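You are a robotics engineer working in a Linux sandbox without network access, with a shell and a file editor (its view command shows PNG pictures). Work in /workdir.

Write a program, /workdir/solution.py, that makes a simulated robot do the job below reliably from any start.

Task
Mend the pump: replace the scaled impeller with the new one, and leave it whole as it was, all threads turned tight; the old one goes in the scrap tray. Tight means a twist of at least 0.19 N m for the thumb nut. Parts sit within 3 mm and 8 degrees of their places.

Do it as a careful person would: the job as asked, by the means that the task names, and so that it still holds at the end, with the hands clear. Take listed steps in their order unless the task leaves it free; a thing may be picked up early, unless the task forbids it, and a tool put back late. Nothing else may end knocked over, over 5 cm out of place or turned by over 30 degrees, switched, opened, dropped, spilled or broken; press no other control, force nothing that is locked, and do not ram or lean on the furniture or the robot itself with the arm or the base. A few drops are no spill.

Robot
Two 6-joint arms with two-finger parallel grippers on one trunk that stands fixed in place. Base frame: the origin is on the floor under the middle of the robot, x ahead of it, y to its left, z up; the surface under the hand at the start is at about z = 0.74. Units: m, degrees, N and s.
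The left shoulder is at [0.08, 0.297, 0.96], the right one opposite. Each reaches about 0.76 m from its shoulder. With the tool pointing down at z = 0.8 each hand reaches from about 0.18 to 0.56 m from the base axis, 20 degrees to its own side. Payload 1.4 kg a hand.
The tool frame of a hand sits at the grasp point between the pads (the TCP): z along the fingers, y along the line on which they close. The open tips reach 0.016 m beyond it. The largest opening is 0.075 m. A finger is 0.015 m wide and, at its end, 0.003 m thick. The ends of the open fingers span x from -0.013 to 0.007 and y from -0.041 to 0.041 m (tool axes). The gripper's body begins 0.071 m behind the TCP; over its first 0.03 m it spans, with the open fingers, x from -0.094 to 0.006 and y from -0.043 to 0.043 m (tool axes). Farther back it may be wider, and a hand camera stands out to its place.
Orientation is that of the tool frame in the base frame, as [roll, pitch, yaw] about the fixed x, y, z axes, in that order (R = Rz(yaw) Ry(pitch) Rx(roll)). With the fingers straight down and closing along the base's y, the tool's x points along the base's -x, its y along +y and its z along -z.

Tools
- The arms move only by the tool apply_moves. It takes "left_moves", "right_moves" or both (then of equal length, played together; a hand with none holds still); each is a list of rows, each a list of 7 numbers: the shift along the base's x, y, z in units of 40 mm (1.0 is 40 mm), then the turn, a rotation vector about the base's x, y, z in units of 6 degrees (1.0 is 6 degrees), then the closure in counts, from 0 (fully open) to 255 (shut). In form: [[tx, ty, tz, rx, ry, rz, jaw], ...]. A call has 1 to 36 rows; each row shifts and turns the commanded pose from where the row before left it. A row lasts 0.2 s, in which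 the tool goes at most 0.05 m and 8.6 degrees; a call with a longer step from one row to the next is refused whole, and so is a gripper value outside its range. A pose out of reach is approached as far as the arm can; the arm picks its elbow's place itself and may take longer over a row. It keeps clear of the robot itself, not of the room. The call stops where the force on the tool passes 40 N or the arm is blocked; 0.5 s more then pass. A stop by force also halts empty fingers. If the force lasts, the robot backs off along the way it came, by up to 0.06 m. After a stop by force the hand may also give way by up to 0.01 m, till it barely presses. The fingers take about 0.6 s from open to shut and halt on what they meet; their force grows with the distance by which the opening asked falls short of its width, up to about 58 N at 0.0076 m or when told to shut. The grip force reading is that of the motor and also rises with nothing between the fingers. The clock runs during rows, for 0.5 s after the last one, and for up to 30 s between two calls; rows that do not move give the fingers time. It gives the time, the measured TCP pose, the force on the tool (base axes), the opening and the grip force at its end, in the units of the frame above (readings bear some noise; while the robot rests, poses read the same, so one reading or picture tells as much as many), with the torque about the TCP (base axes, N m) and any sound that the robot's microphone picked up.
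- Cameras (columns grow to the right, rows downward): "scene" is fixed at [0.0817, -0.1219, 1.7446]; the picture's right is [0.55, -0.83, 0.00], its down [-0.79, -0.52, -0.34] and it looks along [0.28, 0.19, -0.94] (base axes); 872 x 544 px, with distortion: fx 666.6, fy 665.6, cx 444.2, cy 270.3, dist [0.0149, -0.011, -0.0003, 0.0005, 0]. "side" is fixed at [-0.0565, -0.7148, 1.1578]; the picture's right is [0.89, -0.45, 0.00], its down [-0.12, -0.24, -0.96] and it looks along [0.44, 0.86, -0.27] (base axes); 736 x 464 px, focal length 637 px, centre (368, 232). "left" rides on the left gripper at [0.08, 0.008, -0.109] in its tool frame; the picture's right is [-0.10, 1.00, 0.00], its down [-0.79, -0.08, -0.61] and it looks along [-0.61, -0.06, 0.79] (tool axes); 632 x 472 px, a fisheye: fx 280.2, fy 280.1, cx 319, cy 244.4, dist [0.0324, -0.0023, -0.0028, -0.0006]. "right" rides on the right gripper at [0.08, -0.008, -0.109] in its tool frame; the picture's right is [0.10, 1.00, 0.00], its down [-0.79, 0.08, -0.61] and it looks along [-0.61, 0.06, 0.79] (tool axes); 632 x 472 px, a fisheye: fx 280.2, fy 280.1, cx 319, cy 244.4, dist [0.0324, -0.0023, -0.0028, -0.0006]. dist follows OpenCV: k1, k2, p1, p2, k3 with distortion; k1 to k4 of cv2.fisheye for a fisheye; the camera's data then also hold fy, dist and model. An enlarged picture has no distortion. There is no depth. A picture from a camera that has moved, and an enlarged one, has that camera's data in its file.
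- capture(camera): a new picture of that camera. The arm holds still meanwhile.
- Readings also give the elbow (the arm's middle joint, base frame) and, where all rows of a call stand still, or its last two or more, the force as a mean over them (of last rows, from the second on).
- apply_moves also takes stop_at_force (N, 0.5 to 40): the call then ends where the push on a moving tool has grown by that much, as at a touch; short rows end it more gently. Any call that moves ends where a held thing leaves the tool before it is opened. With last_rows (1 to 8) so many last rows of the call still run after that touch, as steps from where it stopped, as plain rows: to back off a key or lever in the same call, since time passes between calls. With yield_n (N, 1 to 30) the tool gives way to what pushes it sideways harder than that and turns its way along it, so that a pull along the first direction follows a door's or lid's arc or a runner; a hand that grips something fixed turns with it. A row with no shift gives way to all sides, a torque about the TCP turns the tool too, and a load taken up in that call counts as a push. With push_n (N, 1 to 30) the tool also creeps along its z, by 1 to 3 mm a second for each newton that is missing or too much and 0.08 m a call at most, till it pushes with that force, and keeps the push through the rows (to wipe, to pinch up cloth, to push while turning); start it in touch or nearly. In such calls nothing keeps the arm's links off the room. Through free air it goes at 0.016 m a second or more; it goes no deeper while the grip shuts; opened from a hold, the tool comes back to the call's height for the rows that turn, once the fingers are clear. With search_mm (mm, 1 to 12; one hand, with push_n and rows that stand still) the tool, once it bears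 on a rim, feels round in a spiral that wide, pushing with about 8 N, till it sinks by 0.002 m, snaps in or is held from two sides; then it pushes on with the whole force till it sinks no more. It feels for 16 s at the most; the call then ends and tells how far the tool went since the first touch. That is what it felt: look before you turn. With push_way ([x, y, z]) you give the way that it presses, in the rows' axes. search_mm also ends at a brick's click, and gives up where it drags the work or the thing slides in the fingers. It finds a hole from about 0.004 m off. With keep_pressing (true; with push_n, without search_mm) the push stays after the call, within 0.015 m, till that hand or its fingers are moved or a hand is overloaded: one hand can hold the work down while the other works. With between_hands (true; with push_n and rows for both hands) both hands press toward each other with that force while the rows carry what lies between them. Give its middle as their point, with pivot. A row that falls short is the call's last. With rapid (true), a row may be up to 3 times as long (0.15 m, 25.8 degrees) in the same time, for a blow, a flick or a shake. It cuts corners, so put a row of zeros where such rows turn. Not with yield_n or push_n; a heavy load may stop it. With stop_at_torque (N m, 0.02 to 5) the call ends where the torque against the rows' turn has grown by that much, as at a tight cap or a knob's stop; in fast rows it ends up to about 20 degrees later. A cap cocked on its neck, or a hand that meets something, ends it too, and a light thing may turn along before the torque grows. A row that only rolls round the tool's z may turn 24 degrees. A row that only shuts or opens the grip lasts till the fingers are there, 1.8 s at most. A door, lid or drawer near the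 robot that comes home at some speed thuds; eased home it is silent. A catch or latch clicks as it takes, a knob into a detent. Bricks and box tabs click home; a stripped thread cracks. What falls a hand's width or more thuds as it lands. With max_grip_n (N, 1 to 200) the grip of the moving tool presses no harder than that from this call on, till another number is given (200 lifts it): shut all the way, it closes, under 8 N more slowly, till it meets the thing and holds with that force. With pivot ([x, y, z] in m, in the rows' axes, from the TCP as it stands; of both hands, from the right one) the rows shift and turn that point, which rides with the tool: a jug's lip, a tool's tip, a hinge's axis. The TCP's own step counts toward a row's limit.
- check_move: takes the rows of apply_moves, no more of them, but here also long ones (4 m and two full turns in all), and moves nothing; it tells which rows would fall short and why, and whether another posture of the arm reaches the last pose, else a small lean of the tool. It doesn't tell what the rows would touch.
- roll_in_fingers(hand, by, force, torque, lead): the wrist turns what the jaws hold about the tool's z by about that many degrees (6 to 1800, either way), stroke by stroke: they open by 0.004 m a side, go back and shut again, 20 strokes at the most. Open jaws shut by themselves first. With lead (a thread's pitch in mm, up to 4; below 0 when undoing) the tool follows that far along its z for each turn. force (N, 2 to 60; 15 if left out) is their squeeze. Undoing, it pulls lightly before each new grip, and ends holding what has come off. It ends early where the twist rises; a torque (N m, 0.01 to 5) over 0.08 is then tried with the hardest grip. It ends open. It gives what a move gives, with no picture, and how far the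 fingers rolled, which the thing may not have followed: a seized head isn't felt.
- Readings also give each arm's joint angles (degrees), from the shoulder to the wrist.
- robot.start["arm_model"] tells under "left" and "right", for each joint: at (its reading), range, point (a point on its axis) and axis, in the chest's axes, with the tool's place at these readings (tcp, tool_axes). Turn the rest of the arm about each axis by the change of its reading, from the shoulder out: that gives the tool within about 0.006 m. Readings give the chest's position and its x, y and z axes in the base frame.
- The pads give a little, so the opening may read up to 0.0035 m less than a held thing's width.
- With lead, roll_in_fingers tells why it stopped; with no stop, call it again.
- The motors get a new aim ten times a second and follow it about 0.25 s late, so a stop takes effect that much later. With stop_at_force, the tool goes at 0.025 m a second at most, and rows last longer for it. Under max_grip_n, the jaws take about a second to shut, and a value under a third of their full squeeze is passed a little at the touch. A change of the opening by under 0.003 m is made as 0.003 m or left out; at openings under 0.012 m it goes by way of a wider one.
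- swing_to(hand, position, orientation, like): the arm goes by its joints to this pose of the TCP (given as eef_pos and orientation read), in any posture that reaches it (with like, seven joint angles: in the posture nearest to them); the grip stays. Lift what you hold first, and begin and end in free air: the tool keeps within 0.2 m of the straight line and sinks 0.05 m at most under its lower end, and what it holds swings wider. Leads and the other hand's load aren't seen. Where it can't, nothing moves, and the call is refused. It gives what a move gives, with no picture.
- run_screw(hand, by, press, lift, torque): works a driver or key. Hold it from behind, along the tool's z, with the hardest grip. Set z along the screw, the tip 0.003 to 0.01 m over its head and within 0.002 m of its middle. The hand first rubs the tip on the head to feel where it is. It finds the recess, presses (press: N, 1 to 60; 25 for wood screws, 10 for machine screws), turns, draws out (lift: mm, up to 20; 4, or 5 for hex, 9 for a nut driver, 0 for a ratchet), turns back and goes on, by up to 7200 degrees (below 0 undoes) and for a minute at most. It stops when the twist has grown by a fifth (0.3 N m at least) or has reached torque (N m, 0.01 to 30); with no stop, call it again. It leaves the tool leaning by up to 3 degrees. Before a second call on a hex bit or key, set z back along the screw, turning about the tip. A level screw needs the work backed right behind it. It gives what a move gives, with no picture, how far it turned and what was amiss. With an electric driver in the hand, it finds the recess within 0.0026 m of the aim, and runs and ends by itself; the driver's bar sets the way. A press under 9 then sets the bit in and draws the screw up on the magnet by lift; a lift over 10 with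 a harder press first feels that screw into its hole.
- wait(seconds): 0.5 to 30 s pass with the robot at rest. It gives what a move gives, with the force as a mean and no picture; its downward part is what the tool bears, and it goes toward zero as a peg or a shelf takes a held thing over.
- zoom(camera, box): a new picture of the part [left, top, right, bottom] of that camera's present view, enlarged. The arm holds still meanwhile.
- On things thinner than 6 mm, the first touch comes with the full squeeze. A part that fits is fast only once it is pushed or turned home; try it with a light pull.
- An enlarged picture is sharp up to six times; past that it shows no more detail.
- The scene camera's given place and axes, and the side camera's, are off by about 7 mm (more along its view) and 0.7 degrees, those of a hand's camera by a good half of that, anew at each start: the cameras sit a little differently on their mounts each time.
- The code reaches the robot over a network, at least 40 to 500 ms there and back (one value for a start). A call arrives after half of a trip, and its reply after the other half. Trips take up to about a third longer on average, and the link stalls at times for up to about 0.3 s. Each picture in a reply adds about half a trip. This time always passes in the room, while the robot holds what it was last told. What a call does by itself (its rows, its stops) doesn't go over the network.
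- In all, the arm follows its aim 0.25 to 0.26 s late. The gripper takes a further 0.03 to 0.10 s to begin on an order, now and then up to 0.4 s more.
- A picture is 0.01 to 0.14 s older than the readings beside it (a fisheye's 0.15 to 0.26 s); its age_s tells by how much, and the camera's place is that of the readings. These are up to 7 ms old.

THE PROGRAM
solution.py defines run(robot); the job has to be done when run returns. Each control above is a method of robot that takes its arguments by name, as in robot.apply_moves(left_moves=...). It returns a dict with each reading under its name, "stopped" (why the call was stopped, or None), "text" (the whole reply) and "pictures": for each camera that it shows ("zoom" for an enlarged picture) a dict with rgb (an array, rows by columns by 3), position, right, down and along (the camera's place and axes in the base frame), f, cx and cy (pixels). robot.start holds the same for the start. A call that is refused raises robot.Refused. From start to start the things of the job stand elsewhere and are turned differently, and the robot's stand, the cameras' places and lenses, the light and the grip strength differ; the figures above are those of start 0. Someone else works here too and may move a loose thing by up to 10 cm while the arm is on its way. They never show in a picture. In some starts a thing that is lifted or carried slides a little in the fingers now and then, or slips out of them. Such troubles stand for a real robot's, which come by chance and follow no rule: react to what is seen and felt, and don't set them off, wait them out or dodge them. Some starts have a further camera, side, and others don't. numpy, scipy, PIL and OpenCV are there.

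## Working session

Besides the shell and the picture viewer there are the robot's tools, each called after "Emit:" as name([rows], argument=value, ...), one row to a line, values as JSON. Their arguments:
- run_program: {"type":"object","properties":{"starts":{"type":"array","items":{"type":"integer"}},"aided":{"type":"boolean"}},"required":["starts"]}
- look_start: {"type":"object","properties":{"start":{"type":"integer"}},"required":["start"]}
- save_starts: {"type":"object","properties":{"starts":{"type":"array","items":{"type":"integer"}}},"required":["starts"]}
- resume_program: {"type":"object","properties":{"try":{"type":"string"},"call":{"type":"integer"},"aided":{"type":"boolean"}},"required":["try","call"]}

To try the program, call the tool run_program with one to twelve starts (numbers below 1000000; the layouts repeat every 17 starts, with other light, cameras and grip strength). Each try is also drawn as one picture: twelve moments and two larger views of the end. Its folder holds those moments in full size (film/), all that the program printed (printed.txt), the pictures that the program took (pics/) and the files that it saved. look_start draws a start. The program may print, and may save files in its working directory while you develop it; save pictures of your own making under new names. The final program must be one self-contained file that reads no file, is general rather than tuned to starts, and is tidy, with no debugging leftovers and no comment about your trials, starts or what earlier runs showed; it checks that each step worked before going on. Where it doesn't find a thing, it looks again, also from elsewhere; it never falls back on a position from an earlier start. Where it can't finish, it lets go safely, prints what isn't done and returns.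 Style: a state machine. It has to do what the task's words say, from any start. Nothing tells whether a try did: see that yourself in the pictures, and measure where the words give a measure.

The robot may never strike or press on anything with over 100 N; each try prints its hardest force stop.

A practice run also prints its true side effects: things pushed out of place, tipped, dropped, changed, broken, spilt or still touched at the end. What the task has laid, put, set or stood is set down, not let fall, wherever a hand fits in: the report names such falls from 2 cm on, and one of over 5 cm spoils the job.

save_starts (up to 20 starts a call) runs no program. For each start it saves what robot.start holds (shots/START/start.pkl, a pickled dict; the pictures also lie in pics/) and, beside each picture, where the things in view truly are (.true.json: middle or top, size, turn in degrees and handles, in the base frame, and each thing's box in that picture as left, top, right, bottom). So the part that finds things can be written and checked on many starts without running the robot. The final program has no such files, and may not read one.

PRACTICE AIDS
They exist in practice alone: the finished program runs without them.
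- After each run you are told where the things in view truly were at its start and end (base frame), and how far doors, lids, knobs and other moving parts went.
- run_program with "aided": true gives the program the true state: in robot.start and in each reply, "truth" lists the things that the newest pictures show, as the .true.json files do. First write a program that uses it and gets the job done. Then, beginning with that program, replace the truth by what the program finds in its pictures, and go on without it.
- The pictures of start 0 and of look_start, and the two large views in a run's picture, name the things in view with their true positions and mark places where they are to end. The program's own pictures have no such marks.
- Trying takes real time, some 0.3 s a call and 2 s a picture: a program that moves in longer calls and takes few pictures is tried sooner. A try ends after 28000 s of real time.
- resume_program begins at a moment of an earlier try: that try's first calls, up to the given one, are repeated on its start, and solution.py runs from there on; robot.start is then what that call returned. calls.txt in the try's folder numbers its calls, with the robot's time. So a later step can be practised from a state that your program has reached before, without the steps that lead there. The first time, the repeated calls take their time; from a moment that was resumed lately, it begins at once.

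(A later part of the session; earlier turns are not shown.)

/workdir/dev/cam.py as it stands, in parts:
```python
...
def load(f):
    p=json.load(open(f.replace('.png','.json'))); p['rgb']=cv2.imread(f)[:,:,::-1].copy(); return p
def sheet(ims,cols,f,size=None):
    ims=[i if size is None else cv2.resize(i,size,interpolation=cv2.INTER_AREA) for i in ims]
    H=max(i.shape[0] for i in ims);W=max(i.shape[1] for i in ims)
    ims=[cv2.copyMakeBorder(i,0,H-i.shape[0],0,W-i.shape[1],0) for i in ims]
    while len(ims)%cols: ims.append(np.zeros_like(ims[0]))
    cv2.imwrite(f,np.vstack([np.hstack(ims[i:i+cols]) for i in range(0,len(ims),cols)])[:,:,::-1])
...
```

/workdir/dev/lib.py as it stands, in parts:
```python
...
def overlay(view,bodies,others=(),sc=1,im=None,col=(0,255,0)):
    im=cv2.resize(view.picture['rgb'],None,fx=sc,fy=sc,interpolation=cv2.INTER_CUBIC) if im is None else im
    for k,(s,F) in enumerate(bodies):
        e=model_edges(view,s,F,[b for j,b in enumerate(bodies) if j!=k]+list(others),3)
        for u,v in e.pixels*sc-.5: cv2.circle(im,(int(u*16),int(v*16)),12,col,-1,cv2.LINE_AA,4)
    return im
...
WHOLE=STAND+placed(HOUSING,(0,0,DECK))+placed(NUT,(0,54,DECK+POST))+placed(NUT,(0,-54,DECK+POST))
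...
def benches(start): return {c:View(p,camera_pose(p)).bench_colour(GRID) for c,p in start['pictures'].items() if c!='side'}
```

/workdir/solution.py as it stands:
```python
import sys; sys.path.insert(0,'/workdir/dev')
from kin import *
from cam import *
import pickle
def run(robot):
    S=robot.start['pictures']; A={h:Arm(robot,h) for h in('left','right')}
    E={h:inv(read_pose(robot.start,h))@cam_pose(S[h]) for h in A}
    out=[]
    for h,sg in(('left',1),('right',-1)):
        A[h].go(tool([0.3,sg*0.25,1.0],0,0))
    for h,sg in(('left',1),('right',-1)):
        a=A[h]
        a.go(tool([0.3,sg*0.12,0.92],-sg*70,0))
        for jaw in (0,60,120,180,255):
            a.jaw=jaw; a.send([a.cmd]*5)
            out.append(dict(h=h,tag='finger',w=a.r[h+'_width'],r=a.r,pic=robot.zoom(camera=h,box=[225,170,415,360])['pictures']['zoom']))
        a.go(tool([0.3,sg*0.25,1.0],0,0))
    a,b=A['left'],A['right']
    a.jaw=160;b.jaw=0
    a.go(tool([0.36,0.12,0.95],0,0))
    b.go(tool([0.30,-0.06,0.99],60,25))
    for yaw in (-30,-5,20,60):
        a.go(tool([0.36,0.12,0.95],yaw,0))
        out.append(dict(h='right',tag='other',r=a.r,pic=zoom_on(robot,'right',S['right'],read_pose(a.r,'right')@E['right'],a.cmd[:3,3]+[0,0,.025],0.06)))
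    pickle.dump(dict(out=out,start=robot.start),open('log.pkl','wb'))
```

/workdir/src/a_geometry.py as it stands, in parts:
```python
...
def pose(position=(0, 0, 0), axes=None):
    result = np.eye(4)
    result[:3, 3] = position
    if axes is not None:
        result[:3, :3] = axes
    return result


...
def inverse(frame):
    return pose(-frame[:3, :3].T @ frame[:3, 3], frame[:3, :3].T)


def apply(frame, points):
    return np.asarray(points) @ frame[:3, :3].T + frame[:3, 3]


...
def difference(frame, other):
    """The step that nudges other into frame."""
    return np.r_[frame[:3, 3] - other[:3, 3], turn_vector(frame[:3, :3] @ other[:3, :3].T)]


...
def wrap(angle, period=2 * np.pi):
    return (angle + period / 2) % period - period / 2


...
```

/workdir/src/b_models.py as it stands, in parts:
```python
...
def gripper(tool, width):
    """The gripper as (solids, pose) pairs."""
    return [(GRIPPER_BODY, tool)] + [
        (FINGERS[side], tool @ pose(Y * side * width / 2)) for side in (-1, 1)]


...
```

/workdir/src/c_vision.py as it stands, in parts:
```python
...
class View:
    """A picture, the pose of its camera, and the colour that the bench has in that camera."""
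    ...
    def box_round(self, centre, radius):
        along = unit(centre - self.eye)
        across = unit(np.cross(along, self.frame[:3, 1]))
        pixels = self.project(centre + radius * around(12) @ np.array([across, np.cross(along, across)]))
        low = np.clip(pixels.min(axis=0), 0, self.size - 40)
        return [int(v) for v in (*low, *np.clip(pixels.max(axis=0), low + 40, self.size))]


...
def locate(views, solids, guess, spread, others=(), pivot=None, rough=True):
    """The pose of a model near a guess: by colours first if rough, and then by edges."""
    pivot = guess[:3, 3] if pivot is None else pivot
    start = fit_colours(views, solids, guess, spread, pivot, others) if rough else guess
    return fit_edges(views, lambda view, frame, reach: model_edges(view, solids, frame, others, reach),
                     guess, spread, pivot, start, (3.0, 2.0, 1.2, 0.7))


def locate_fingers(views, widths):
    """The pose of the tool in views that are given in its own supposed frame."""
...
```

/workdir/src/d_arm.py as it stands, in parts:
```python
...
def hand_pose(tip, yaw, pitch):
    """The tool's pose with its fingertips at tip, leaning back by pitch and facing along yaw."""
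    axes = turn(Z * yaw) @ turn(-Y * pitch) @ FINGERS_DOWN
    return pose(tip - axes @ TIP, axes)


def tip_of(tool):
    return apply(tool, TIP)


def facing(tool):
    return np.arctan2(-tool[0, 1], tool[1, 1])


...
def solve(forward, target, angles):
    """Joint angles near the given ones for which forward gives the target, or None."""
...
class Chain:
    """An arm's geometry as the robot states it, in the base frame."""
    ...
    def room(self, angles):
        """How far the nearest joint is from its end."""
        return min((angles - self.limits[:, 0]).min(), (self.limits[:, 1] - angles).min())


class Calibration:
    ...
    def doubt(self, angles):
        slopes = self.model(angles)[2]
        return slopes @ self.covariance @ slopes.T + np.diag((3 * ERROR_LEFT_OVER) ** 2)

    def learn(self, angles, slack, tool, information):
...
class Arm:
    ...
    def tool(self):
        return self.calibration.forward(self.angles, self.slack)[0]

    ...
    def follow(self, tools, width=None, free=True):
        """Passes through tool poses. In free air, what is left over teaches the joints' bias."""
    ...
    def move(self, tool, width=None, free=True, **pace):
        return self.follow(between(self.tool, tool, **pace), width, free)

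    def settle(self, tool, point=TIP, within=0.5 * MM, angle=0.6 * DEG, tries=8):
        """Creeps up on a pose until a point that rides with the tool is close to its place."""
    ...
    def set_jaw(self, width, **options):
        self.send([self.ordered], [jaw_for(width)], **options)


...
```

View /workdir/start0/pics/000_scene.png

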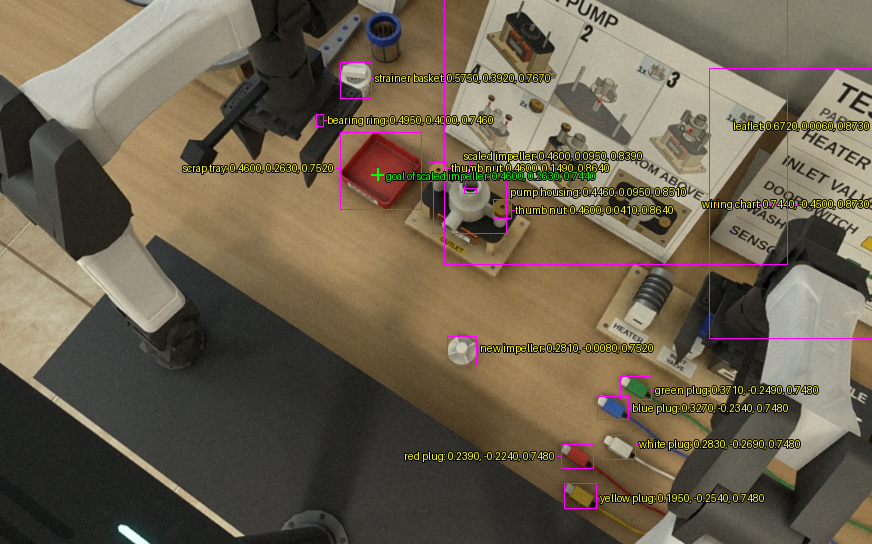

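```bash
cd /workdir; cat dev/t8.py; cat dev/cam.py; ls shots/0 shots/0/pics 2>/dev/null; cat shots/0/*scene*.true.json 2>/dev/null | head -80 || ls pics
```

```text
from lib import *
for s in (2,9):
    d=pickle.load(open(f'/workdir/runs/006_start{s}/log.pkl','rb')); B=benches(d['start'])
    for h in('left','right'):
        E=inverse(read_pose(d['start'],h))@camera_pose(d['start']['pictures'][h])
        vs=[o for o in d['out'] if o['tag']=='finger' and o['h']==h]
        for sel in ((0,3),(0,),(1,),(2,)):
            t=time.time();f=locate_fingers([View(vs[k]['pic'],E,B[h]) for k in sel],[vs[k]['w'] for k in sel])
            print(s,h,sel,difference(inverse(f.frame)@E,E)*U,round(f.score,2),round(time.time()-t,2))
for s in (0,3):
    d=pickle.load(open(f'/workdir/runs/005_start{s}/log.pkl','rb')); B=benches(d['start']);h=d['h']
    class R: start=d['start']
    c=d['truth']['scaled impeller']['centre']; a=Arm(R,h,inverse(pose([c[0],c[1],.74])))
    o=[o for o in d['out'] if o['tag']=='finger']; f=locate_fingers([View(x['pic'],a.mount,B[h]) for x in o[:2]],[x['r'][h+'_width'] for x in o[:2]]); a.mount=inverse(f.frame)@a.mount
    for o in d['out']:
        if o['tag']!='pump': continue
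        a.link=o['qc'][0]*-20+21*np.radians(o['r'][h+'_joint angles'][0]); a.read(o['r']); t=time.time(); T=a.tool
        v=View(o['pic'],T@a.mount,B[h]); f=locate([v],WHOLE,np.eye(4),a.calibration.doubt(a.angles),gripper(T,a.width),T[:3,3]); T2=inverse(f.frame)@T
        print(difference(T2,T)*U,round(f.score,2),int(f.points),np.sqrt(np.diag(np.linalg.inv(f.information)))*U,round(time.time()-t,2))
        if f.score>.7: a.calibration.learn(a.angles,a.slack,T2,f.information)
import numpy as np, cv2, json
from kin import *
def cam_pose(p):
    return pose(p['position'],Rot.from_matrix(np.array([p['right'],p['down'],p['along']]).T).as_matrix())
def proj_cam(p,X):
    X=np.atleast_2d(X); z=np.maximum(X[:,2],1e-3); x=X[:,0]/z; y=X[:,1]/z
    m=p.get('model')
    if m=='fisheye':
        rr=np.hypot(X[:,0],X[:,1])+1e-12; th=np.arctan2(rr,X[:,2]); k=p['dist']; t2=th*th
        d=th*(1+t2*(k[0]+t2*(k[1]+t2*(k[2]+t2*k[3])))); x=X[:,0]/rr*d; y=X[:,1]/rr*d
    elif m=='radial':
        k1,k2,p1,p2,k3=p['dist']; r2=np.minimum(x*x+y*y,2); g=1+r2*(k1+r2*(k2+r2*k3))
        x,y=x*g+2*p1*x*y+p2*(r2+2*x*x),y*g+p1*(r2+2*y*y)+2*p2*x*y
    return np.c_[p['cx']+p['f']*x,p['cy']+p.get('fy',p['f'])*y]
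def proj(p,P,T=None):
    T=cam_pose(p) if T is None else T
    return proj_cam(p,(np.atleast_2d(P)-T[:3,3])@T[:3,:3])
def load(f):
    p=json.load(open(f.replace('.png','.json'))); p['rgb']=cv2.imread(f)[:,:,::-1].copy(); return p
def sheet(ims,cols,f,size=None):
    ims=[i if size is None else cv2.resize(i,size,interpolation=cv2.INTER_AREA) for i in ims]
    H=max(i.shape[0] for i in ims);W=max(i.shape[1] for i in ims)
    ims=[cv2.copyMakeBorder(i,0,H-i.shape[0],0,W-i.shape[1],0) for i in ims]
    while len(ims)%cols: ims.append(np.zeros_like(ims[0]))
    cv2.imwrite(f,np.vstack([np.hstack(ims[i:i+cols]) for i in range(0,len(ims),cols)])[:,:,::-1])
def zoom_on(robot,name,base,T,c,rad):
    d=np.array(c)-T[:3,3]; d/=np.linalg.norm(d)
    u=np.cross(d,T[:3,1]);u/=np.linalg.norm(u);v=np.cross(d,u)
    uv=proj(base,np.array([c+rad*k for k in (u,-u,v,-v)]),T)
    H,W=base['rgb'].shape[:2]
    box=[max(0,uv[:,0].min()),max(0,uv[:,1].min()),min(W,uv[:,0].max()),min(H,uv[:,1].max())]
    return robot.zoom(camera=name,box=[int(b) for b in box])['pictures']['zoom']
shots/0:
pics
start.pkl

shots/0/pics:
000_left.json
000_left.png
000_left.true.json
000_right.json
000_right.png
000_right.true.json
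000_scene.json
000_scene.png
000_scene.true.json
000_side.json
000_side.png
000_side.true.json
```

```bash
cd /workdir; python3 -c "
import json
d=json.load(open('shots/0/pics/000_scene.true.json'))
print(type(d))
for t in (d if isinstance(d,list) else d.get('things',d)):
    print(t if isinstance(d,list) else (t,d[t]) if t in d else t)
" | head -30; head -12 runs/006_start2/calls.txt; ls runs/006_start2; cat dev/kin.py | head -120
```

```text
<class 'dict'>
1 1.5 s apply_moves
2 3.0 s apply_moves
3 5.6 s apply_moves
4 7.3 s apply_moves
5 7.5 s zoom
6 9.5 s apply_moves
7 9.7 s zoom
8 11.7 s apply_moves
9 11.9 s zoom
10 13.9 s apply_moves
11 14.0 s zoom
12 16.0 s apply_moves
calls.txt
film
film.png
log.pkl
pics
printed.txt
solution.py
import numpy as np
from scipy.spatial.transform import Rotation as Rot
def rotv(v): return Rot.from_rotvec(v).as_matrix()
def logr(R): return Rot.from_matrix(R).as_rotvec()
def pose(p,R=None):
    T=np.eye(4); T[:3,3]=p
    if R is not None: T[:3,:3]=R
    return T
def inv(T):
    return pose(-T[:3,:3].T@T[:3,3],T[:3,:3].T)
def read_pose(r,h): return pose(r[h+'_eef_pos'],Rot.from_euler('xyz',r[h+'_orientation'],degrees=True).as_matrix())
IDX=[0,1,3,4,5,6]
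def skew(a): return np.array([[0,-a[2],a[1]],[a[2],0,-a[0]],[-a[1],a[0],0]])
class Chain:
    def __init__(s,start,h):
        m=start['arm_model'][h]; c=np.array([0,0,0.96])
        s.at=np.radians(m['at'])[IDX]; s.lim=np.radians(m['range'])[IDX]
        s.pt=np.array(m['point'])[IDX]+c; s.ax=np.array(m['axis'])[IDX]; s.ax/=np.linalg.norm(s.ax,axis=1)[:,None]
        s.home=pose(np.array(m['tcp'])+c,Rot.from_matrix(np.array(m['tool_axes']).T).as_matrix())
        s.K=[skew(a) for a in s.ax]; s.K2=[k@k for k in s.K]
    def fk(s,q,full=False):
        R=np.eye(3); t=np.zeros(3); P=[];A=[]
        for i in range(6):
            P.append(R@s.pt[i]+t); A.append(R@s.ax[i]); d=q[i]-s.at[i]
            Ri=np.eye(3)+np.sin(d)*s.K[i]+(1-np.cos(d))*s.K2[i]
            t=t+R@(s.pt[i]-Ri@s.pt[i]); R=R@Ri
        T=pose(t,R)@s.home
        if not full: return T
        P=np.array(P);A=np.array(A)
        return T,np.vstack([np.cross(A,T[:3,3]-P).T,A.T]),P,A
    def ik(s,T,q0):
        q=np.array(q0,float)
        for _ in range(60):
            F,J,_,_=s.fk(q,True)
            e=np.r_[T[:3,3]-F[:3,3],logr(T[:3,:3]@F[:3,:3].T)]
            if np.abs(e).max()<1e-7: return q
            d=np.linalg.solve(J.T@J+1e-6*np.eye(6),J.T@e); q+=d*min(1,0.3/np.abs(d).max())
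        return None
def tool(p,yaw,pitch,roll=0):
    D=np.diag([-1.,1,-1])
    return pose(p,rotv([0,0,np.radians(yaw)])@rotv([0,-np.radians(pitch),0])@rotv([np.radians(roll),0,0])@D)
class Arm:
    def __init__(s,robot,h):
        s.robot=robot;s.h=h;s.ch=Chain(robot.start,h);s.r=robot.start;s.cmd=read_pose(robot.start,h);s.jaw=0;s.log=[]
        s.qc=s.q()
    def q(s):
        q=np.radians(s.r[s.h+'_joint angles'])[IDX]
        return s.ch.ik(read_pose(s.r,s.h),q)
    def rows(s,poses,jaws=None):
        out=[];c=s.cmd
        for i,T in enumerate(poses):
            out.append([*((T[:3,3]-c[:3,3])/0.04),*(np.degrees(logr(T[:3,:3]@c[:3,:3].T))/6),s.jaw if jaws is None else jaws[i]]);c=T
        return [[float(x) for x in r] for r in out]
    def send(s,poses,jaws=None,**kw):
        for i in range(0,len(poses),36):
            P=poses[i:i+36]; rows=s.rows(P,None if jaws is None else jaws[i:i+36])
            s.r=s.robot.apply_moves(**{s.h+'_moves':rows},**kw); s.cmd=P[-1]; s.jaw=rows[-1][-1]
            s.qc=s.ch.ik(s.cmd,s.qc if s.qc is not None else s.q())
            s.log.append(dict(rows=rows,cmd=s.cmd,qc=s.qc,r={k:v for k,v in s.r.items() if k not in('pictures',)}))
        return s.r
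    def line(s,T,step=0.03,turn=7,n=1):
        d=T[:3,3]-s.cmd[:3,3];w=logr(T[:3,:3]@s.cmd[:3,:3].T)
        n=int(max(n,np.ceil(np.linalg.norm(d)/step),np.ceil(np.degrees(np.linalg.norm(w))/turn)))
        return [pose(s.cmd[:3,3]+d*k/n,rotv(w*k/n)@s.cmd[:3,:3]) for k in range(1,n+1)]
    def go(s,T,step=0.03,turn=7,n=1,**kw): return s.send(s.line(T,step,turn,n),**kw)Traceback (most recent call last):
  File "<string>", line 6, in <module>
    print(t if isinstance(d,list) else (t,d[t]) if t in d else t)
                                                   ^^^^^^
TypeError: unhashable type: 'dict'
```

```bash
cd /workdir; python3 -c "
import pickle,numpy as np
s=pickle.load(open('shots/0/start.pkl','rb'))
print(s.keys())
for k,v in s['arm_model']['left'].items(): print(k,v)
"; ls dev/*.png /tmp/*.png 2>/dev/null | head -30
```

```text
dict_keys(['stopped', 'text', 't', 'left_eef_pos', 'left_orientation', 'left_force', 'left_wrist_torque', 'left_width', 'left_grasp_force', 'left_joint angles', 'left_elbow', 'right_eef_pos', 'right_orientation', 'right_force', 'right_wrist_torque', 'right_width', 'right_grasp_force', 'right_joint angles', 'right_elbow', 'chest position', 'chest axes', 'pictures', 'arm_model'])
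at [7.82, 3.36, 0.01, 90.83, 85.38, 89.34, 7.79]
range [[-148.0, 173.0], [-88.0, 118.0], [0.0, 0.0], [2.0, 175.0], [-88.0, 88.0], [2.0, 178.0], [-118.0, 118.0]]
point [[0.06, 0.3, -0.0409], [0.0798, 0.2973, 0.0], [0.0798, 0.2973, 0.0], [0.0951, 0.2952, 0.2635], [0.3415, 0.2613, 0.3055], [0.3812, 0.2559, 0.2318], [0.3423, 0.2608, 0.1962]]
axis [[0.0, 0.0, -1.0], [0.136, 0.9907, 0.0], [0.0, 0.0, 0.0], [0.136, 0.9907, 0.0], [0.136, 0.9907, 0.0], [0.9907, -0.136, 0.0077], [-0.0061, 0.0125, 0.9999]]
slides [False, False, False, False, False, False, False]
tcp [0.2991, 0.2592, 0.065]
tool_axes [[-1.0, 0.0005, -0.0061], [0.0006, 0.9999, -0.0125], [0.0061, -0.0125, -0.9999]]
```

```bash
cd /workdir; python3 -c "
import json
d=json.load(open('shots/0/pics/000_scene.true.json'))
print(d.keys())
for t in d['things']: print(t)
" | cut -c1-420 | head -14; grep -n truth runs/005_start0/solution.py
```

```text
dict_keys(['time_s', 'things'])
{'name': 'new impeller', 'centre': [0.281, -0.008, 0.752], 'size': [0.043, 0.043, 0.024], 'yaw': 148.0, 'tilt': 0, 'foot_top_z': [0.74, 0.764], 'box': [447, 336, 476, 365]}
{'name': 'pump housing', 'centre': [0.446, 0.095, 0.851], 'size': [0.126, 0.086, 0.062], 'yaw': -90.0, 'tilt': 0, 'foot_top_z': [0.82, 0.882], 'box': [433, 175, 506, 233]}
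{'name': 'thumb nut', 'centre': [0.46, 0.149, 0.864], 'size': [0.026, 0.026, 0.016], 'yaw': -90.0, 'tilt': 0, 'foot_top_z': [0.856, 0.871], 'box': [429, 162, 447, 181]}
{'name': 'thumb nut', 'centre': [0.46, 0.041, 0.864], 'size': [0.026, 0.026, 0.016], 'yaw': -90.0, 'tilt': 0, 'foot_top_z': [0.856, 0.871], 'box': [493, 199, 511, 218]}
{'name': 'scaled impeller', 'centre': [0.46, 0.095, 0.839], 'size': [0.043, 0.043, 0.024], 'yaw': -90.0, 'tilt': 0, 'foot_top_z': [0.827, 0.851], 'box': [464, 188, 476, 193]}
{'name': 'pump scrap', 'top': [0.46, 0.263, 0.744], 'size': [0.094, 0.094], 'yaw': -92.0}
{'name': 'green plug', 'centre': [0.371, -0.249, 0.748], 'size': [0.018, 0.016, 0.038], 'yaw': 0.0, 'tilt': 90, 'foot_top_z': [0.74, 0.756], 'box': [620, 376, 651, 399]}
{'name': 'blue plug', 'centre': [0.327, -0.234, 0.748], 'size': [0.018, 0.016, 0.038], 'yaw': 0.0, 'tilt': 90, 'foot_top_z': [0.74, 0.756], 'box': [597, 396, 628, 419]}
{'name': 'white plug', 'centre': [0.283, -0.269, 0.748], 'size': [0.018, 0.016, 0.038], 'yaw': 0.0, 'tilt': 90, 'foot_top_z': [0.74, 0.756], 'box': [603, 435, 635, 459]}
{'name': 'red plug', 'centre': [0.239, -0.224, 0.748], 'size': [0.018, 0.016, 0.038], 'yaw': 0.0, 'tilt': 90, 'foot_top_z': [0.74, 0.756], 'box': [561, 444, 593, 468]}
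{'name': 'yellow plug', 'centre': [0.195, -0.254, 0.748], 'size': [0.018, 0.016, 0.038], 'yaw': 0.0, 'tilt': 90, 'foot_top_z': [0.74, 0.756], 'box': [564, 483, 596, 508]}
{'name': 'scrap tray', 'centre': [0.46, 0.263, 0.752], 'size': [0.1, 0.1, 0.025], 'yaw': -92.0, 'tilt': 0, 'foot_top_z': [0.74, 0.765], 'box': [340, 132, 421, 209]}
{'name': 'bearing ring', 'centre': [0.495, 0.4, 0.746], 'size': [0.038, 0.038, 0.012], 'yaw': 90.0, 'tilt': 0, 'foot_top_z': [0.74, 0.752], 'box': [316, 114, 323, 126]}
6:    tr={t['name']:t for t in robot.start['truth']}
32:    pickle.dump(dict(h=h,out=out,truth=tr,start=robot.start),open('log.pkl','wb'))
```

```bash
cd /workdir; cat > dev/r1.py <<'EOF'
from lib import *
S=pickle.load(open('/workdir/shots/0/start.pkl','rb'))
ch={h:Chain(S,h) for h in('left','right')}
def ik(h,T):
    c=ch[h]; sh=c.points[0]
    az=np.arctan2(T[1,3]-sh[1],T[0,3]-sh[0])
    best=None
    for q6 in (0,):
        q0=np.array([-az,50*DEG,60*DEG,50*DEG,90*DEG,wrap(facing(T)-az)*-1*0])
        q=solve(c.forward,T,q0)
        if q is None:
            q0[5]=wrap(facing(T)-az); q=solve(c.forward,T,q0)
        if q is None:
            q0[5]=-wrap(facing(T)-az); q=solve(c.forward,T,q0)
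    return q if q is not None and c.room(q)>3*DEG else None
if __name__=='__main__':
  for dy in (0.149,0.095,0.041,-0.005,-0.059,-0.109):
    h='left'
    az=np.degrees(np.arctan2(dy-.3,0.46-.06))
    print('y',dy,'az',round(az),'dist',round(np.hypot(dy-.3,.4),3))
    for pitch in (0,10,20,30):
        s=''
        for yaw in range(-130,131,10):
            q=ik(h,hand_pose(np.array([.46,dy,.861]),(az+yaw)*DEG,pitch*DEG))
            s+='  .' if q is None else '%3d'%min(99,np.degrees(q[2]))
        print('  p',pitch,s)
EOF
cd dev; python3 r1.py
```

```text
y 0.149 az -21 dist 0.428
  p 0   . 85 83 80 77 74 71 68 65 62 60 59 58 57 58 59 60 62 65 68 71 74 77 80 83 85  .
  p 10   .  . 77 77 77 77 77 77 77 77 77 77 77 77 77 77 77 77 77 77 77 77 77 77 77  .  .
  p 20   .  . 70 73 76 80 83 85 88 90 92 93 93 94 93 93 92 90 88 85 83 80 76 73 70  .  .
  p 30   .  .  . 68 75 81 87 92 97 99 99 99 99 99 99 99 99 99 97 92 87 81 75 68  .  .  .
y 0.095 az -27 dist 0.449
  p 0   . 77 74 71 68 64 60 57 53 50 47 45 43 43 43 45 47 50 53 57 60 64 68 71 74 77  .
  p 10   .  . 68 68 68 68 68 68 68 68 68 68 68 68 68 68 68 68 68 68 68 68 68 68 68  .  .
  p 20   .  . 59 63 67 71 74 77 80 82 84 85 86 87 86 85 84 82 80 77 74 71 67 63 59  .  .
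  p 30   .  .  . 57 65 73 79 85 90 94 98 99 99 99 99 99 98 94 90 85 79 73 65 57  .  .  .
y 0.041 az -33 dist 0.477
  p 0   .  . 62 58 53 49 43 37  .  .  .  .  .  .  .  .  .  .  . 37 43 48 53 58 62  .  .
  p 10   .  . 54 54 54 54 54 54 54 54 54 54 54 54 54 54 54 54 54 54 54 54 54 54 54  .  .
  p 20   .  .  . 47 53 58 62 66 69 72 74 75 76 77 76 75 74 72 69 66 62 58 53 47  .  .  .
  p 30   .  .  .  . 50 60 68 75 81 86 89 92 93 94 93 92 89 86 81 75 68 60 50  .  .  .  .
y -0.005 az -37 dist 0.503
  p 0   .  . 46 40 31  .  .  .  .  .  .  .  .  .  .  .  .  .  .  .  .  . 31 40 46  .  .
  p 10   .  .  .  .  . 32 32 33 33 33 33 33 33 33 33 33 33 33 33 33 32 32  .  .  .  .  .
  p 20   .  .  .  .  . 39 46 52 56 59 62 64 65 65 65 64 62 59 56 52 46 39  .  .  .  .  .
  p 30   .  .  .  .  . 44 55 64 70 76 80 82 84 85 84 82 80 76 70 64 55 44  .  .  .  .  .
y -0.059 az -42 dist 0.537
  p 0   .  .  .  .  .  .  .  .  .  .  .  .  .  .  .  .  .  .  .  .  .  .  .  .  .  .  .
  p 10   .  .  .  .  .  .  .  .  .  .  .  .  .  .  .  .  .  .  .  .  .  .  .  .  .  .  .
  p 20   .  .  .  .  .  .  .  . 25 34 39 42 44 45 44 42 39 34 25  .  .  .  .  .  .  .  .
  p 30   .  .  .  .  .  . 22 42 53 60 65 69 71 71 71 69 65 60 53 42 22  .  .  .  .  .  .
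y -0.109 az -46 dist 0.572
  p 0   .  .  .  .  .  .  .  .  .  .  .  .  .  .  .  .  .  .  .  .  .  .  .  .  .  .  .
  p 10   .  .  .  .  .  .  .  .  .  .  .  .  .  .  .  .  .  .  .  .  .  .  .  .  .  .  .
  p 20   .  .  .  .  .  .  .  .  .  .  .  .  .  .  .  .  .  .  .  .  .  .  .  .  .  .  .
  p 30   .  .  .  .  .  .  .  .  . 35 44 50 53 54 53 50 44 35  .  .  .  .  .  .  .  .  .
```

```bash
cd /workdir; cat > dev/harness.py <<'EOF'
from lib import *
class Tap:
    """counts and logs calls; picklable"""
    def __init__(s,robot): s.r=robot; s.start=robot.start; s.calls=0; s.log=[]; s.Refused=robot.Refused; s.t=0
    def __getstate__(s): return dict(start=s.start,calls=s.calls,log=[],t=s.t)
    def __setstate__(s,d): s.__dict__.update(d)
    def attach(s,robot): s.r=robot; s.Refused=robot.Refused
    def __getattr__(s,name):
        if name.startswith('_') or name=='r': raise AttributeError(name)
        def call(**kw):
            rep=getattr(s.r,name)(**kw); s.calls+=1; s.t=rep.get('t',s.t)
            s.log.append((s.calls,name,kw,{k:v for k,v in rep.items() if k!='pictures'}))
            return rep
        return call
_logf=None
def log(*a):
    global _logf
    if _logf is None: _logf=open('dev.txt','a')
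    print(*a,file=_logf,flush=True)
def save(name,obj): pickle.dump(obj,open(name+'.pkl','wb'))
def loadp(path): return pickle.load(open(path,'rb'))
def mm(v): return np.round(np.asarray(v)*1e3,1)
def dg(v): return np.round(np.degrees(v),2)
def shot(name,rgb): cv2.imwrite(name+'.jpg',rgb[:,:,::-1],[1,92])
def hand_zoom(robot,arm,centre,radius,bench):
    T=arm.tool; v=View(robot.start['pictures'][arm.hand],T@arm.mount)
    pic=robot.zoom(camera=arm.hand,box=v.box_round(np.asarray(centre,float),radius))['pictures']['zoom']
    return View(pic,T@arm.mount,bench)
def fingers(robot,arm,bench):
    vs=[];ws=[]
    for w in (75*MM,22*MM):
        arm.set_jaw(w); ws.append(arm.width)
        vs.append(View(robot.zoom(camera=arm.hand,box=[225,170,415,360])['pictures']['zoom'],arm.mount,bench))
    f=locate_fingers(vs,ws); log('fingers',arm.hand,round(f.score,2),difference(inverse(f.frame)@arm.mount,arm.mount)*U)
    arm.mount=inverse(f.frame)@arm.mount
def sight(robot,arm,bench,solids,centre=(0,0,.08),radius=.1,others=()):
    T=arm.tool; v=hand_zoom(robot,arm,centre,radius,bench)
    f=locate([v],solids,np.eye(4),arm.calibration.doubt(arm.angles),gripper(T,arm.width)+list(others),T[:3,3]); T2=inverse(f.frame)@T
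    log('sight',arm.hand,difference(T2@pose(TIP),T@pose(TIP))*U,round(f.score,2),int(f.points))
    if f.score>.6: arm.calibration.learn(arm.angles,arm.slack,T2,f.information)
    v.frame=arm.tool@arm.mount
    return v
def state(tag,arm,target=None):
    r=arm.reply;h=arm.hand
    log(tag,'t',r['t'],'tip',mm(tip_of(arm.tool)),'yaw',dg(facing(arm.tool)),'miss',None if target is None else difference(arm.tool@pose(TIP),target@pose(TIP))*U,'lag',dg(arm.ordered-arm.motors),'F',arm.force,'T',arm.torque,'w',mm(arm.width),'g',r[h+'_grasp_force'],r['stopped'] or '')
EOF
cat > solution.py <<'EOF'
import sys; sys.path.insert(0,'/workdir/dev')
from harness import *
def run(robot):
    robot=Tap(robot); tr={t['name']:t for t in robot.start['truth']}
    c=tr['scaled impeller']['centre']; base=inverse(pose([c[0],c[1],.74]))
    B=benches(robot.start); A={h:Arm(robot,h,base) for h in('left','right')}
    try:
        for h,sg in(('right',-1),('left',1)):
            a=A[h]
            a.move(hand_pose(apply(base,[0.3,sg*0.25,0.99]),0,0))
            a.move(hand_pose(apply(base,[0.3,sg*0.14,0.91]),-sg*70*DEG,0))
            fingers(robot,a,B[h])
            az=np.arctan2(c[1]-sg*.3,.4)
            T=hand_pose(np.array([-.05,0,.19]),az,25*DEG); a.move(T,75*MM); state('view',a,T)
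            sight(robot,a,B[h],WHOLE)
            T=hand_pose(np.array([-.08,sg*.03,.17]),az-sg*25*DEG,35*DEG); a.move(T); state('view',a,T)
            sight(robot,a,B[h],WHOLE)
            if h=='right':
                T=hand_pose(np.array([-.13,-.12,.12]),45*DEG,60*DEG); a.move(T); state('watch',a,T)
                sight(robot,a,B[h],WHOLE)
        a=A['left']; az=np.arctan2(c[1]+.054-.3,.4)
        for z in (.15,.135):
            T=hand_pose(np.array([0,.054,z]),az,15*DEG); a.move(T,40*MM); state('above',a,T)
            sight(robot,a,B['left'],WHOLE)
        T=hand_pose(np.array([0,.054,.121]),az,15*DEG); a.move(T); state('down',a,T)
        n=robot.calls; ok=a.settle(T); state(f'settled {ok} {robot.calls-n}',a,T)
        v=sight(robot,a,B['left'],WHOLE); shot('a',overlay(v,[(WHOLE,np.eye(4))],gripper(a.tool,a.width)))
        n=robot.calls; ok=a.settle(T); state(f'settled {ok} {robot.calls-n}',a,T)
        shot('b',hand_zoom(robot,A['right'],(0,.054,.125),.04,B['right']).picture['rgb'])
        log('calls',robot.calls); save('ck1',(robot,A,B,c))
    finally: save('calls',robot.log)
EOF
```

```text
(no output)
```

Emit:
run_program(starts=[0], aided=true)

```text
start 0: the program ran to its end; ended at 49 s after 40 calls; force stops 0; side effects: none; picture: runs/007_start0/film.png
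truly, at the start (base frame, m): new impeller middle [0.281, -0.008, 0.752], turned 148.0 degrees; pump housing middle [0.446, 0.095, 0.851], turned -90.0 degrees; thumb nut middle [0.46, 0.149, 0.864], turned -90.0 degrees; thumb nut middle [0.46, 0.041, 0.864], turned -90.0 degrees; scaled impeller middle [0.46, 0.095, 0.839], turned -90.0 degrees; pump scrap top [0.46, 0.263, 0.744], turned -92.0 degrees; green plug middle [0.371, -0.249, 0.748], turned 0.0 degrees; blue plug middle [0.327, -0.234, 0.748], turned 0.0 degrees; white plug middle [0.283, -0.269, 0.748], turned 0.0 degrees; red plug middle [0.239, -0.224, 0.748], turned 0.0 degrees; yellow plug middle [0.195, -0.254, 0.748], turned 0.0 degrees; scrap tray middle [0.46, 0.263, 0.752], turned -92.0 degrees; bearing ring middle [0.495, 0.4, 0.746], turned 90.0 degrees; wiring chart middle [0.744, -0.45, 0.873], turned -90.0 degrees; strainer basket middle [0.575, 0.392, 0.767], turned -65.0 degrees; leaflet middle [0.672, 0.006, 0.873], turned -92.0 degrees
truly, at the end (base frame, m): new impeller middle [0.281, -0.008, 0.752], turned 148.0 degrees; pump housing middle [0.446, 0.095, 0.851], turned -90.0 degrees; thumb nut middle [0.46, 0.149, 0.864], turned -90.0 degrees; thumb nut middle [0.46, 0.041, 0.864], turned -90.0 degrees; scaled impeller middle [0.46, 0.095, 0.839], turned -90.0 degrees; pump scrap top [0.46, 0.263, 0.744], turned -92.0 degrees; scrap tray middle [0.46, 0.263, 0.752], turned -92.0 degrees; blue plug middle [0.327, -0.234, 0.748], turned 0.0 degrees; red plug middle [0.239, -0.224, 0.748], turned 0.0 degrees; green plug middle [0.371, -0.249, 0.748], turned 0.0 degrees; leaflet middle [0.672, 0.006, 0.873], turned -92.0 degrees; white plug middle [0.283, -0.269, 0.748],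 turned 0.0 degrees; yellow plug middle [0.195, -0.254, 0.748], turned 0.0 degrees; bearing ring middle [0.495, 0.4, 0.746], turned 90.0 degrees; strainer basket middle [0.575, 0.392, 0.767], turned -65.0 degrees; filter cylinder middle [0.665, 0.395, 0.774], turned -90.0 degrees
```

```bash
cd /workdir; cat runs/007_start0/dev.txt; python3 -c "
import sys; sys.path.insert(0,'dev')
from cam import *
sheet([cv2.imread('runs/007_start0/'+n+'.jpg')[:,:,::-1] for n in 'ab'],2,'/tmp/s.png')"
```

```text
fingers right 0.99 [-4.46  2.42  6.59  0.21  0.19  0.06]
view t 10.9 tip [-50.3  -1.4 191.7] yaw 44.67 miss [-0.32 -1.4   1.73 -0.08 -0.22  0.03] lag [ 0.25  1.17 -0.88  0.34  0.32  0.59] F [-5.5 -7.7 -3.8] T [ 0.06 -0.02  0.11] w 74.9 g 0.0 
sight right [ 4.35 -3.93  1.04 -3.08 -1.7   0.97] 0.92 731
view t 13.8 tip [-78.6 -30.3 169. ] yaw 69.44 miss [ 1.41 -0.35 -0.97 -0.49  0.31 -0.2 ] lag [-0.27 -1.13  1.05 -1.08 -0.76 -0.5 ] F [4.  4.8 1.1] T [-0.09  0.03 -0.09] w 74.9 g 0.0 
sight right [ 0.3  -0.9  -1.64 -0.36  0.38 -0.16] 0.9 677
watch t 17.1 tip [-130.6 -120.3  124.1] yaw 45.09 miss [-0.64 -0.31  4.11  0.22 -0.17  0.09] lag [ 0.4   0.36  0.55 -1.51  0.42  0.54] F [-0.7  1.1 -0.1] T [-0.13  0.05 -0.05] w 74.9 g 0.0 
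sight right [ 0.44 -0.04  1.18  0.11 -0.08 -0.05] 0.73 617
fingers left 0.98 [-1.5  -1.99  0.98 -0.14  0.18 -0.42]
view t 27.2 tip [-49.4   1.8 190.1] yaw -26.87 miss [0.6  1.84 0.07 0.23 0.36 0.27] lag [-0.08  0.32 -0.15 -0.57  0.49  0.5 ] F [-7.   2.6 -1.9] T [ 0.    0.01 -0.11] w 74.9 g 0.0 
sight left [-2.61 12.45 -5.09  0.51  5.27  3.25] 0.89 735
view t 30.1 tip [-78.8  29.9 172.3] yaw -51.98 miss [ 1.19 -0.13  2.32 -0.19 -0.56  0.16] lag [-0.43 -0.53  0.21  0.04 -0.65 -0.59] F [ 5.7 -3.5  2. ] T [0.1  0.09 0.13] w 74.9 g 0.0 
sight left [ 0.35  0.47 -3.18 -0.06  0.55 -0.  ] 0.87 682
above t 33.2 tip [ -2.1  55.2 148.1] yaw -20.73 miss [-2.06  1.21 -1.86  0.07 -0.1  -0.05] lag [-0.33  1.18 -1.63  1.13  0.33  0.52] F [-8.7  3.7 -1.9] T [-0.11 -0.05 -0.12] w 40.1 g 0.1 
sight left [ 0.3  -0.12 -0.18 -0.23  0.07 -0.17] 0.89 690
above t 35.2 tip [ -0.4  54.5 135.1] yaw -20.7 miss [-0.45  0.48  0.11  0.06  0.   -0.02] lag [ 0.32  1.04 -0.48  0.26  0.33  0.53] F [-4.   1.9  0.9] T [-0.01  0.1   0.01] w 40.1 g 0.2 
sight left [-0.16  1.26  0.23  0.18  0.04  0.22] 0.88 678
down t 37.4 tip [ -0.4  53.4 120.2] yaw -21.02 miss [-0.43 -0.64 -0.76 -0.18  0.43 -0.34] lag [ 0.3   0.66 -0.07 -0.08 -0.2  -0.22] F [1.1 0.4 2.8] T [0.05 0.05 0.09] w 40.1 g 0.0 
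settled True 3 t 40.0 tip [  0.3  53.6 121.1] yaw -20.63 miss [ 0.27 -0.4   0.08  0.03  0.03  0.05] lag [-0.08 -0.84 -0.81  0.39  0.27  0.25] F [ 3.6 -1.4 -0.7] T [ 0.05  0.04 -0.04] w 40.1 g 0.2 
sight left [ 0.08  0.48 -1.61  0.11  0.13  0.1 ] 0.84 660
settled False 8 t 48.4 tip [  0.1  52.6 122. ] yaw -20.89 miss [ 0.13 -1.44  0.96 -0.18 -0.09 -0.21] lag [-0.28 -0.31  0.14 -0.04 -0.33 -0.31] F [ 3.7 -2.2  1.4] T [0.05 0.   0.06] w 40.1 g 0.0 
calls 40
```

View /tmp/s.png

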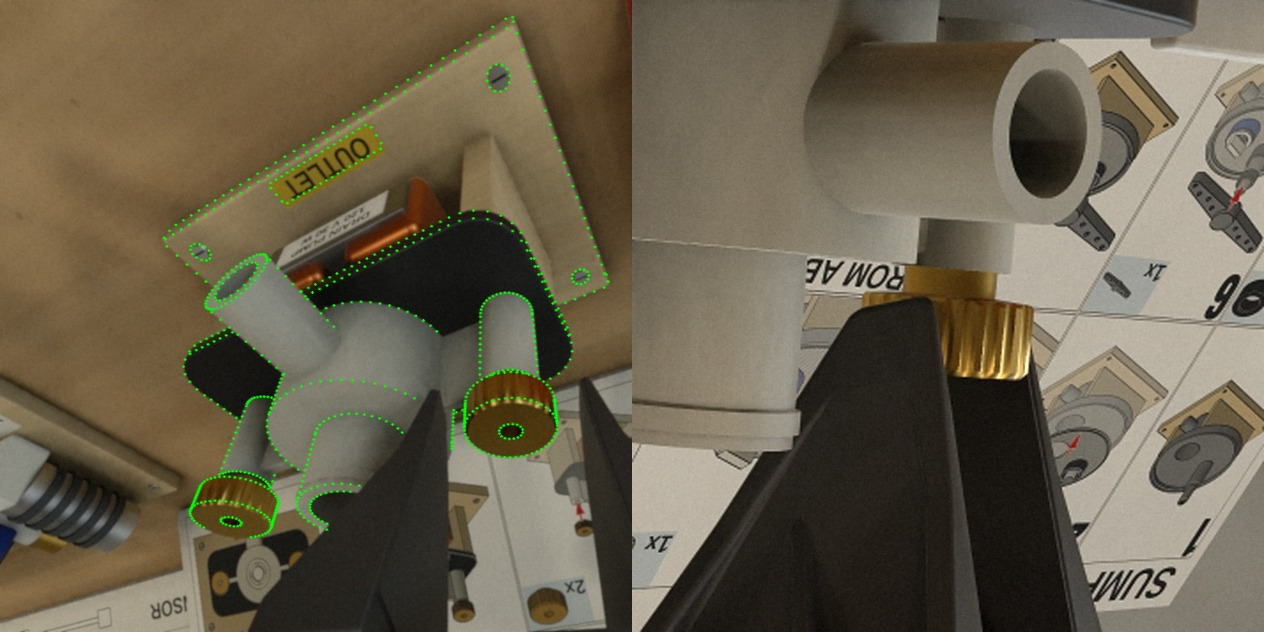

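```bash
cd /workdir; cat > dev/an2.py <<'EOF'
from harness import *
import sys
L=loadp(sys.argv[1]+'/calls.pkl'); h=sys.argv[2]; a,b=int(sys.argv[3]),int(sys.argv[4])
for n,name,kw,r in L:
    if a<=n<=b and name=='apply_moves' and h+'_moves' in kw:
        print(n,len(kw[h+'_moves']),np.sum(kw[h+'_moves'],axis=0)[:6]*[40,40,40,6,6,6],r[h+'_eef_pos'],r[h+'_joint angles'],r['t'])
EOF
cd dev; python3 an2.py ../runs/007_start0 left 26 40
```

```text
27 1 [ -0.39  -2.98 -14.43  -0.72   0.21  -1.48] [0.4596, 0.1387, 0.8808] [22.6, 28.7, 0.0, 91.2, 39.8, 90.9, -2.5] 37.4
28 1 [ 2.1   1.08  8.62 -0.07 -1.46  1.09] [0.4591, 0.1393, 0.8784] [22.6, 28.6, 0.0, 91.9, 39.1, 91.2, -2.1] 38.2
29 1 [ 1.72 -0.44  4.53 -0.06 -0.37  0.03] [0.4584, 0.1397, 0.8793] [22.7, 28.6, 0.0, 91.8, 39.5, 91.4, -2.1] 39.1
30 1 [ 2.94  4.37  1.97 -0.12 -0.3   0.68] [0.4613, 0.1416, 0.8818] [22.3, 28.5, 0.0, 91.4, 39.6, 91.4, -2.1] 40.0
32 1 [-3.7  -1.16 -1.32 -0.6   0.63 -0.31] [0.4608, 0.1409, 0.8819] [22.3, 28.5, 0.0, 91.3, 39.7, 91.2, -2.1] 42.1
33 1 [ 1.21  1.7   1.35  0.47 -0.57  0.26] [0.4618, 0.1408, 0.8842] [22.4, 28.2, 0.0, 91.3, 39.7, 91.4, -2.0] 43.0
34 1 [-1.33 -1.04 -0.71 -0.3   0.26 -0.94] [0.461, 0.1408, 0.8852] [22.3, 27.8, 0.0, 91.7, 39.4, 91.1, -2.4] 43.9
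35 1 [ 1.49  1.58 -8.11  1.07  0.9   0.25] [0.4609, 0.1418, 0.884] [22.3, 27.9, 0.0, 91.7, 39.5, 91.2, -2.5] 44.8
36 1 [-1.75 -4.56 -0.54 -0.19  0.19  0.08] [0.4609, 0.1386, 0.8846] [22.6, 28.1, 0.0, 91.3, 39.6, 91.2, -2.2] 45.7
37 1 [-3.09  1.3  -3.06  0.24  0.57 -0.  ] [0.4598, 0.1381, 0.884] [22.7, 28.2, 0.0, 91.3, 39.8, 91.2, -2.2] 46.6
38 1 [ 3.82  3.18  7.49 -0.47 -1.31  0.58] [0.4605, 0.14, 0.8844] [22.5, 28.1, 0.0, 91.3, 39.8, 91.4, -2.0] 47.5
39 1 [-0.48 -0.85 -0.73 -0.43  0.18 -0.83] [0.461, 0.1401, 0.8844] [22.4, 28.1, 0.0, 91.4, 39.6, 91.1, -2.3] 48.4
```

```bash
cd /workdir; cat > solution.py <<'EOF'
import sys; sys.path.insert(0,'/workdir/dev')
from harness import *
def run(real):
    robot,A,B,c=loadp('/workdir/runs/007_start0/ck1.pkl'); robot.attach(real)
    try:
        a=A['left']; az=np.arctan2(c[1]+.054-.3,.4)
        def at(yaw,z=.121): return hand_pose(np.array([0,.054,z]),az+yaw*DEG,15*DEG)
        def arc(y0,y1,z0=.121,z1=.121,step=8):
            n=int(np.ceil(abs(y1-y0)/step)); return [at(y0+(y1-y0)*k/n,z0+(z1-z0)*k/n) for k in range(1,n+1)]
        def look(name):
            r=robot.zoom(camera='right',box=View(robot.start['pictures']['right'],A['right'].tool@A['right'].mount).box_round(np.array([0,.054,.125]),.03))
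            shot(name,r['pictures']['zoom']['rgb']); log([ (t['centre'],t['yaw'],t['tilt']) for t in r.get('truth',[]) if t['name']=='thumb nut'])
        a.follow(arc(0,-70),36*MM); state('back',a,at(-70))
        a.set_jaw(0); state('shut',a,at(-70)); look('s0')
        y=-70
        for k in range(6):
            a.follow(arc(y,y+3),free=False); y+=3; state('turn',a,at(y))
        a.follow(arc(y,70),free=False); state('turn',a,at(70)); look('s1')
        for k in range(3):
            a.set_jaw(36*MM); state('open',a,at(70))
            a.follow(arc(70,-70)); state('back',a,at(-70))
            a.set_jaw(0); state('shut',a,at(-70))
            a.follow(arc(-70,70),free=False); state('turn',a,at(70)); look(f's{k+2}')
        log('calls',robot.calls); save('ck1',(robot,A,B,c))
    finally: save('calls',robot.log)
EOF
```

```text
(no output)
```

Emit:
resume_program(try="007_start0", call=40, aided=true)

```text
start 0: the program ran to its end; ended at 96 s after 26 calls; force stops 0; side effects: pump nut0 is still touched; picture: runs/008_start0/film.png
truly, at the start (base frame, m): new impeller middle [0.281, -0.008, 0.752], turned 148.0 degrees; pump housing middle [0.446, 0.095, 0.851], turned -90.0 degrees; thumb nut middle [0.46, 0.149, 0.864], turned -90.0 degrees; thumb nut middle [0.46, 0.041, 0.864], turned -90.0 degrees; scaled impeller middle [0.46, 0.095, 0.839], turned -90.0 degrees; pump scrap top [0.46, 0.263, 0.744], turned -92.0 degrees; green plug middle [0.371, -0.249, 0.748], turned 0.0 degrees; blue plug middle [0.327, -0.234, 0.748], turned 0.0 degrees; white plug middle [0.283, -0.269, 0.748], turned 0.0 degrees; red plug middle [0.239, -0.224, 0.748], turned 0.0 degrees; yellow plug middle [0.195, -0.254, 0.748], turned 0.0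 degrees; scrap tray middle [0.46, 0.263, 0.752], turned -92.0 degrees; bearing ring middle [0.495, 0.4, 0.746], turned 90.0 degrees; wiring chart middle [0.744, -0.45, 0.873], turned -90.0 degrees; strainer basket middle [0.575, 0.392, 0.767], turned -65.0 degrees; leaflet middle [0.672, 0.006, 0.873], turned -92.0 degrees
truly, at the end (base frame, m): new impeller middle [0.281, -0.008, 0.752], turned 148.0 degrees; pump housing middle [0.446, 0.095, 0.851], turned -90.0 degrees; thumb nut middle [0.46, 0.149, 0.865], turned 110.0 degrees; thumb nut middle [0.46, 0.041, 0.864], turned -90.0 degrees; scaled impeller middle [0.46, 0.095, 0.839], turned -90.0 degrees; pump scrap top [0.46, 0.263, 0.744], turned -92.0 degrees; scrap tray middle [0.46, 0.263, 0.752], turned -92.0 degrees; blue plug middle [0.327, -0.234, 0.748], turned 0.0 degrees; red plug middle [0.239, -0.224, 0.748], turned 0.0 degrees; leaflet middle [0.672, 0.006, 0.873], turned -92.0 degrees; green plug middle [0.371, -0.249, 0.748], turned 0.0 degrees; white plug middle [0.283, -0.269, 0.748], turned 0.0 degrees; yellow plug middle [0.195, -0.254, 0.748], turned 0.0 degrees; bearing ring middle [0.495, 0.4, 0.746], turned 90.0 degrees; strainer basket middle [0.575, 0.392, 0.767], turned -65.0 degrees; filter cylinder middle [0.665, 0.395, 0.774], turned -90.0 degrees
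```

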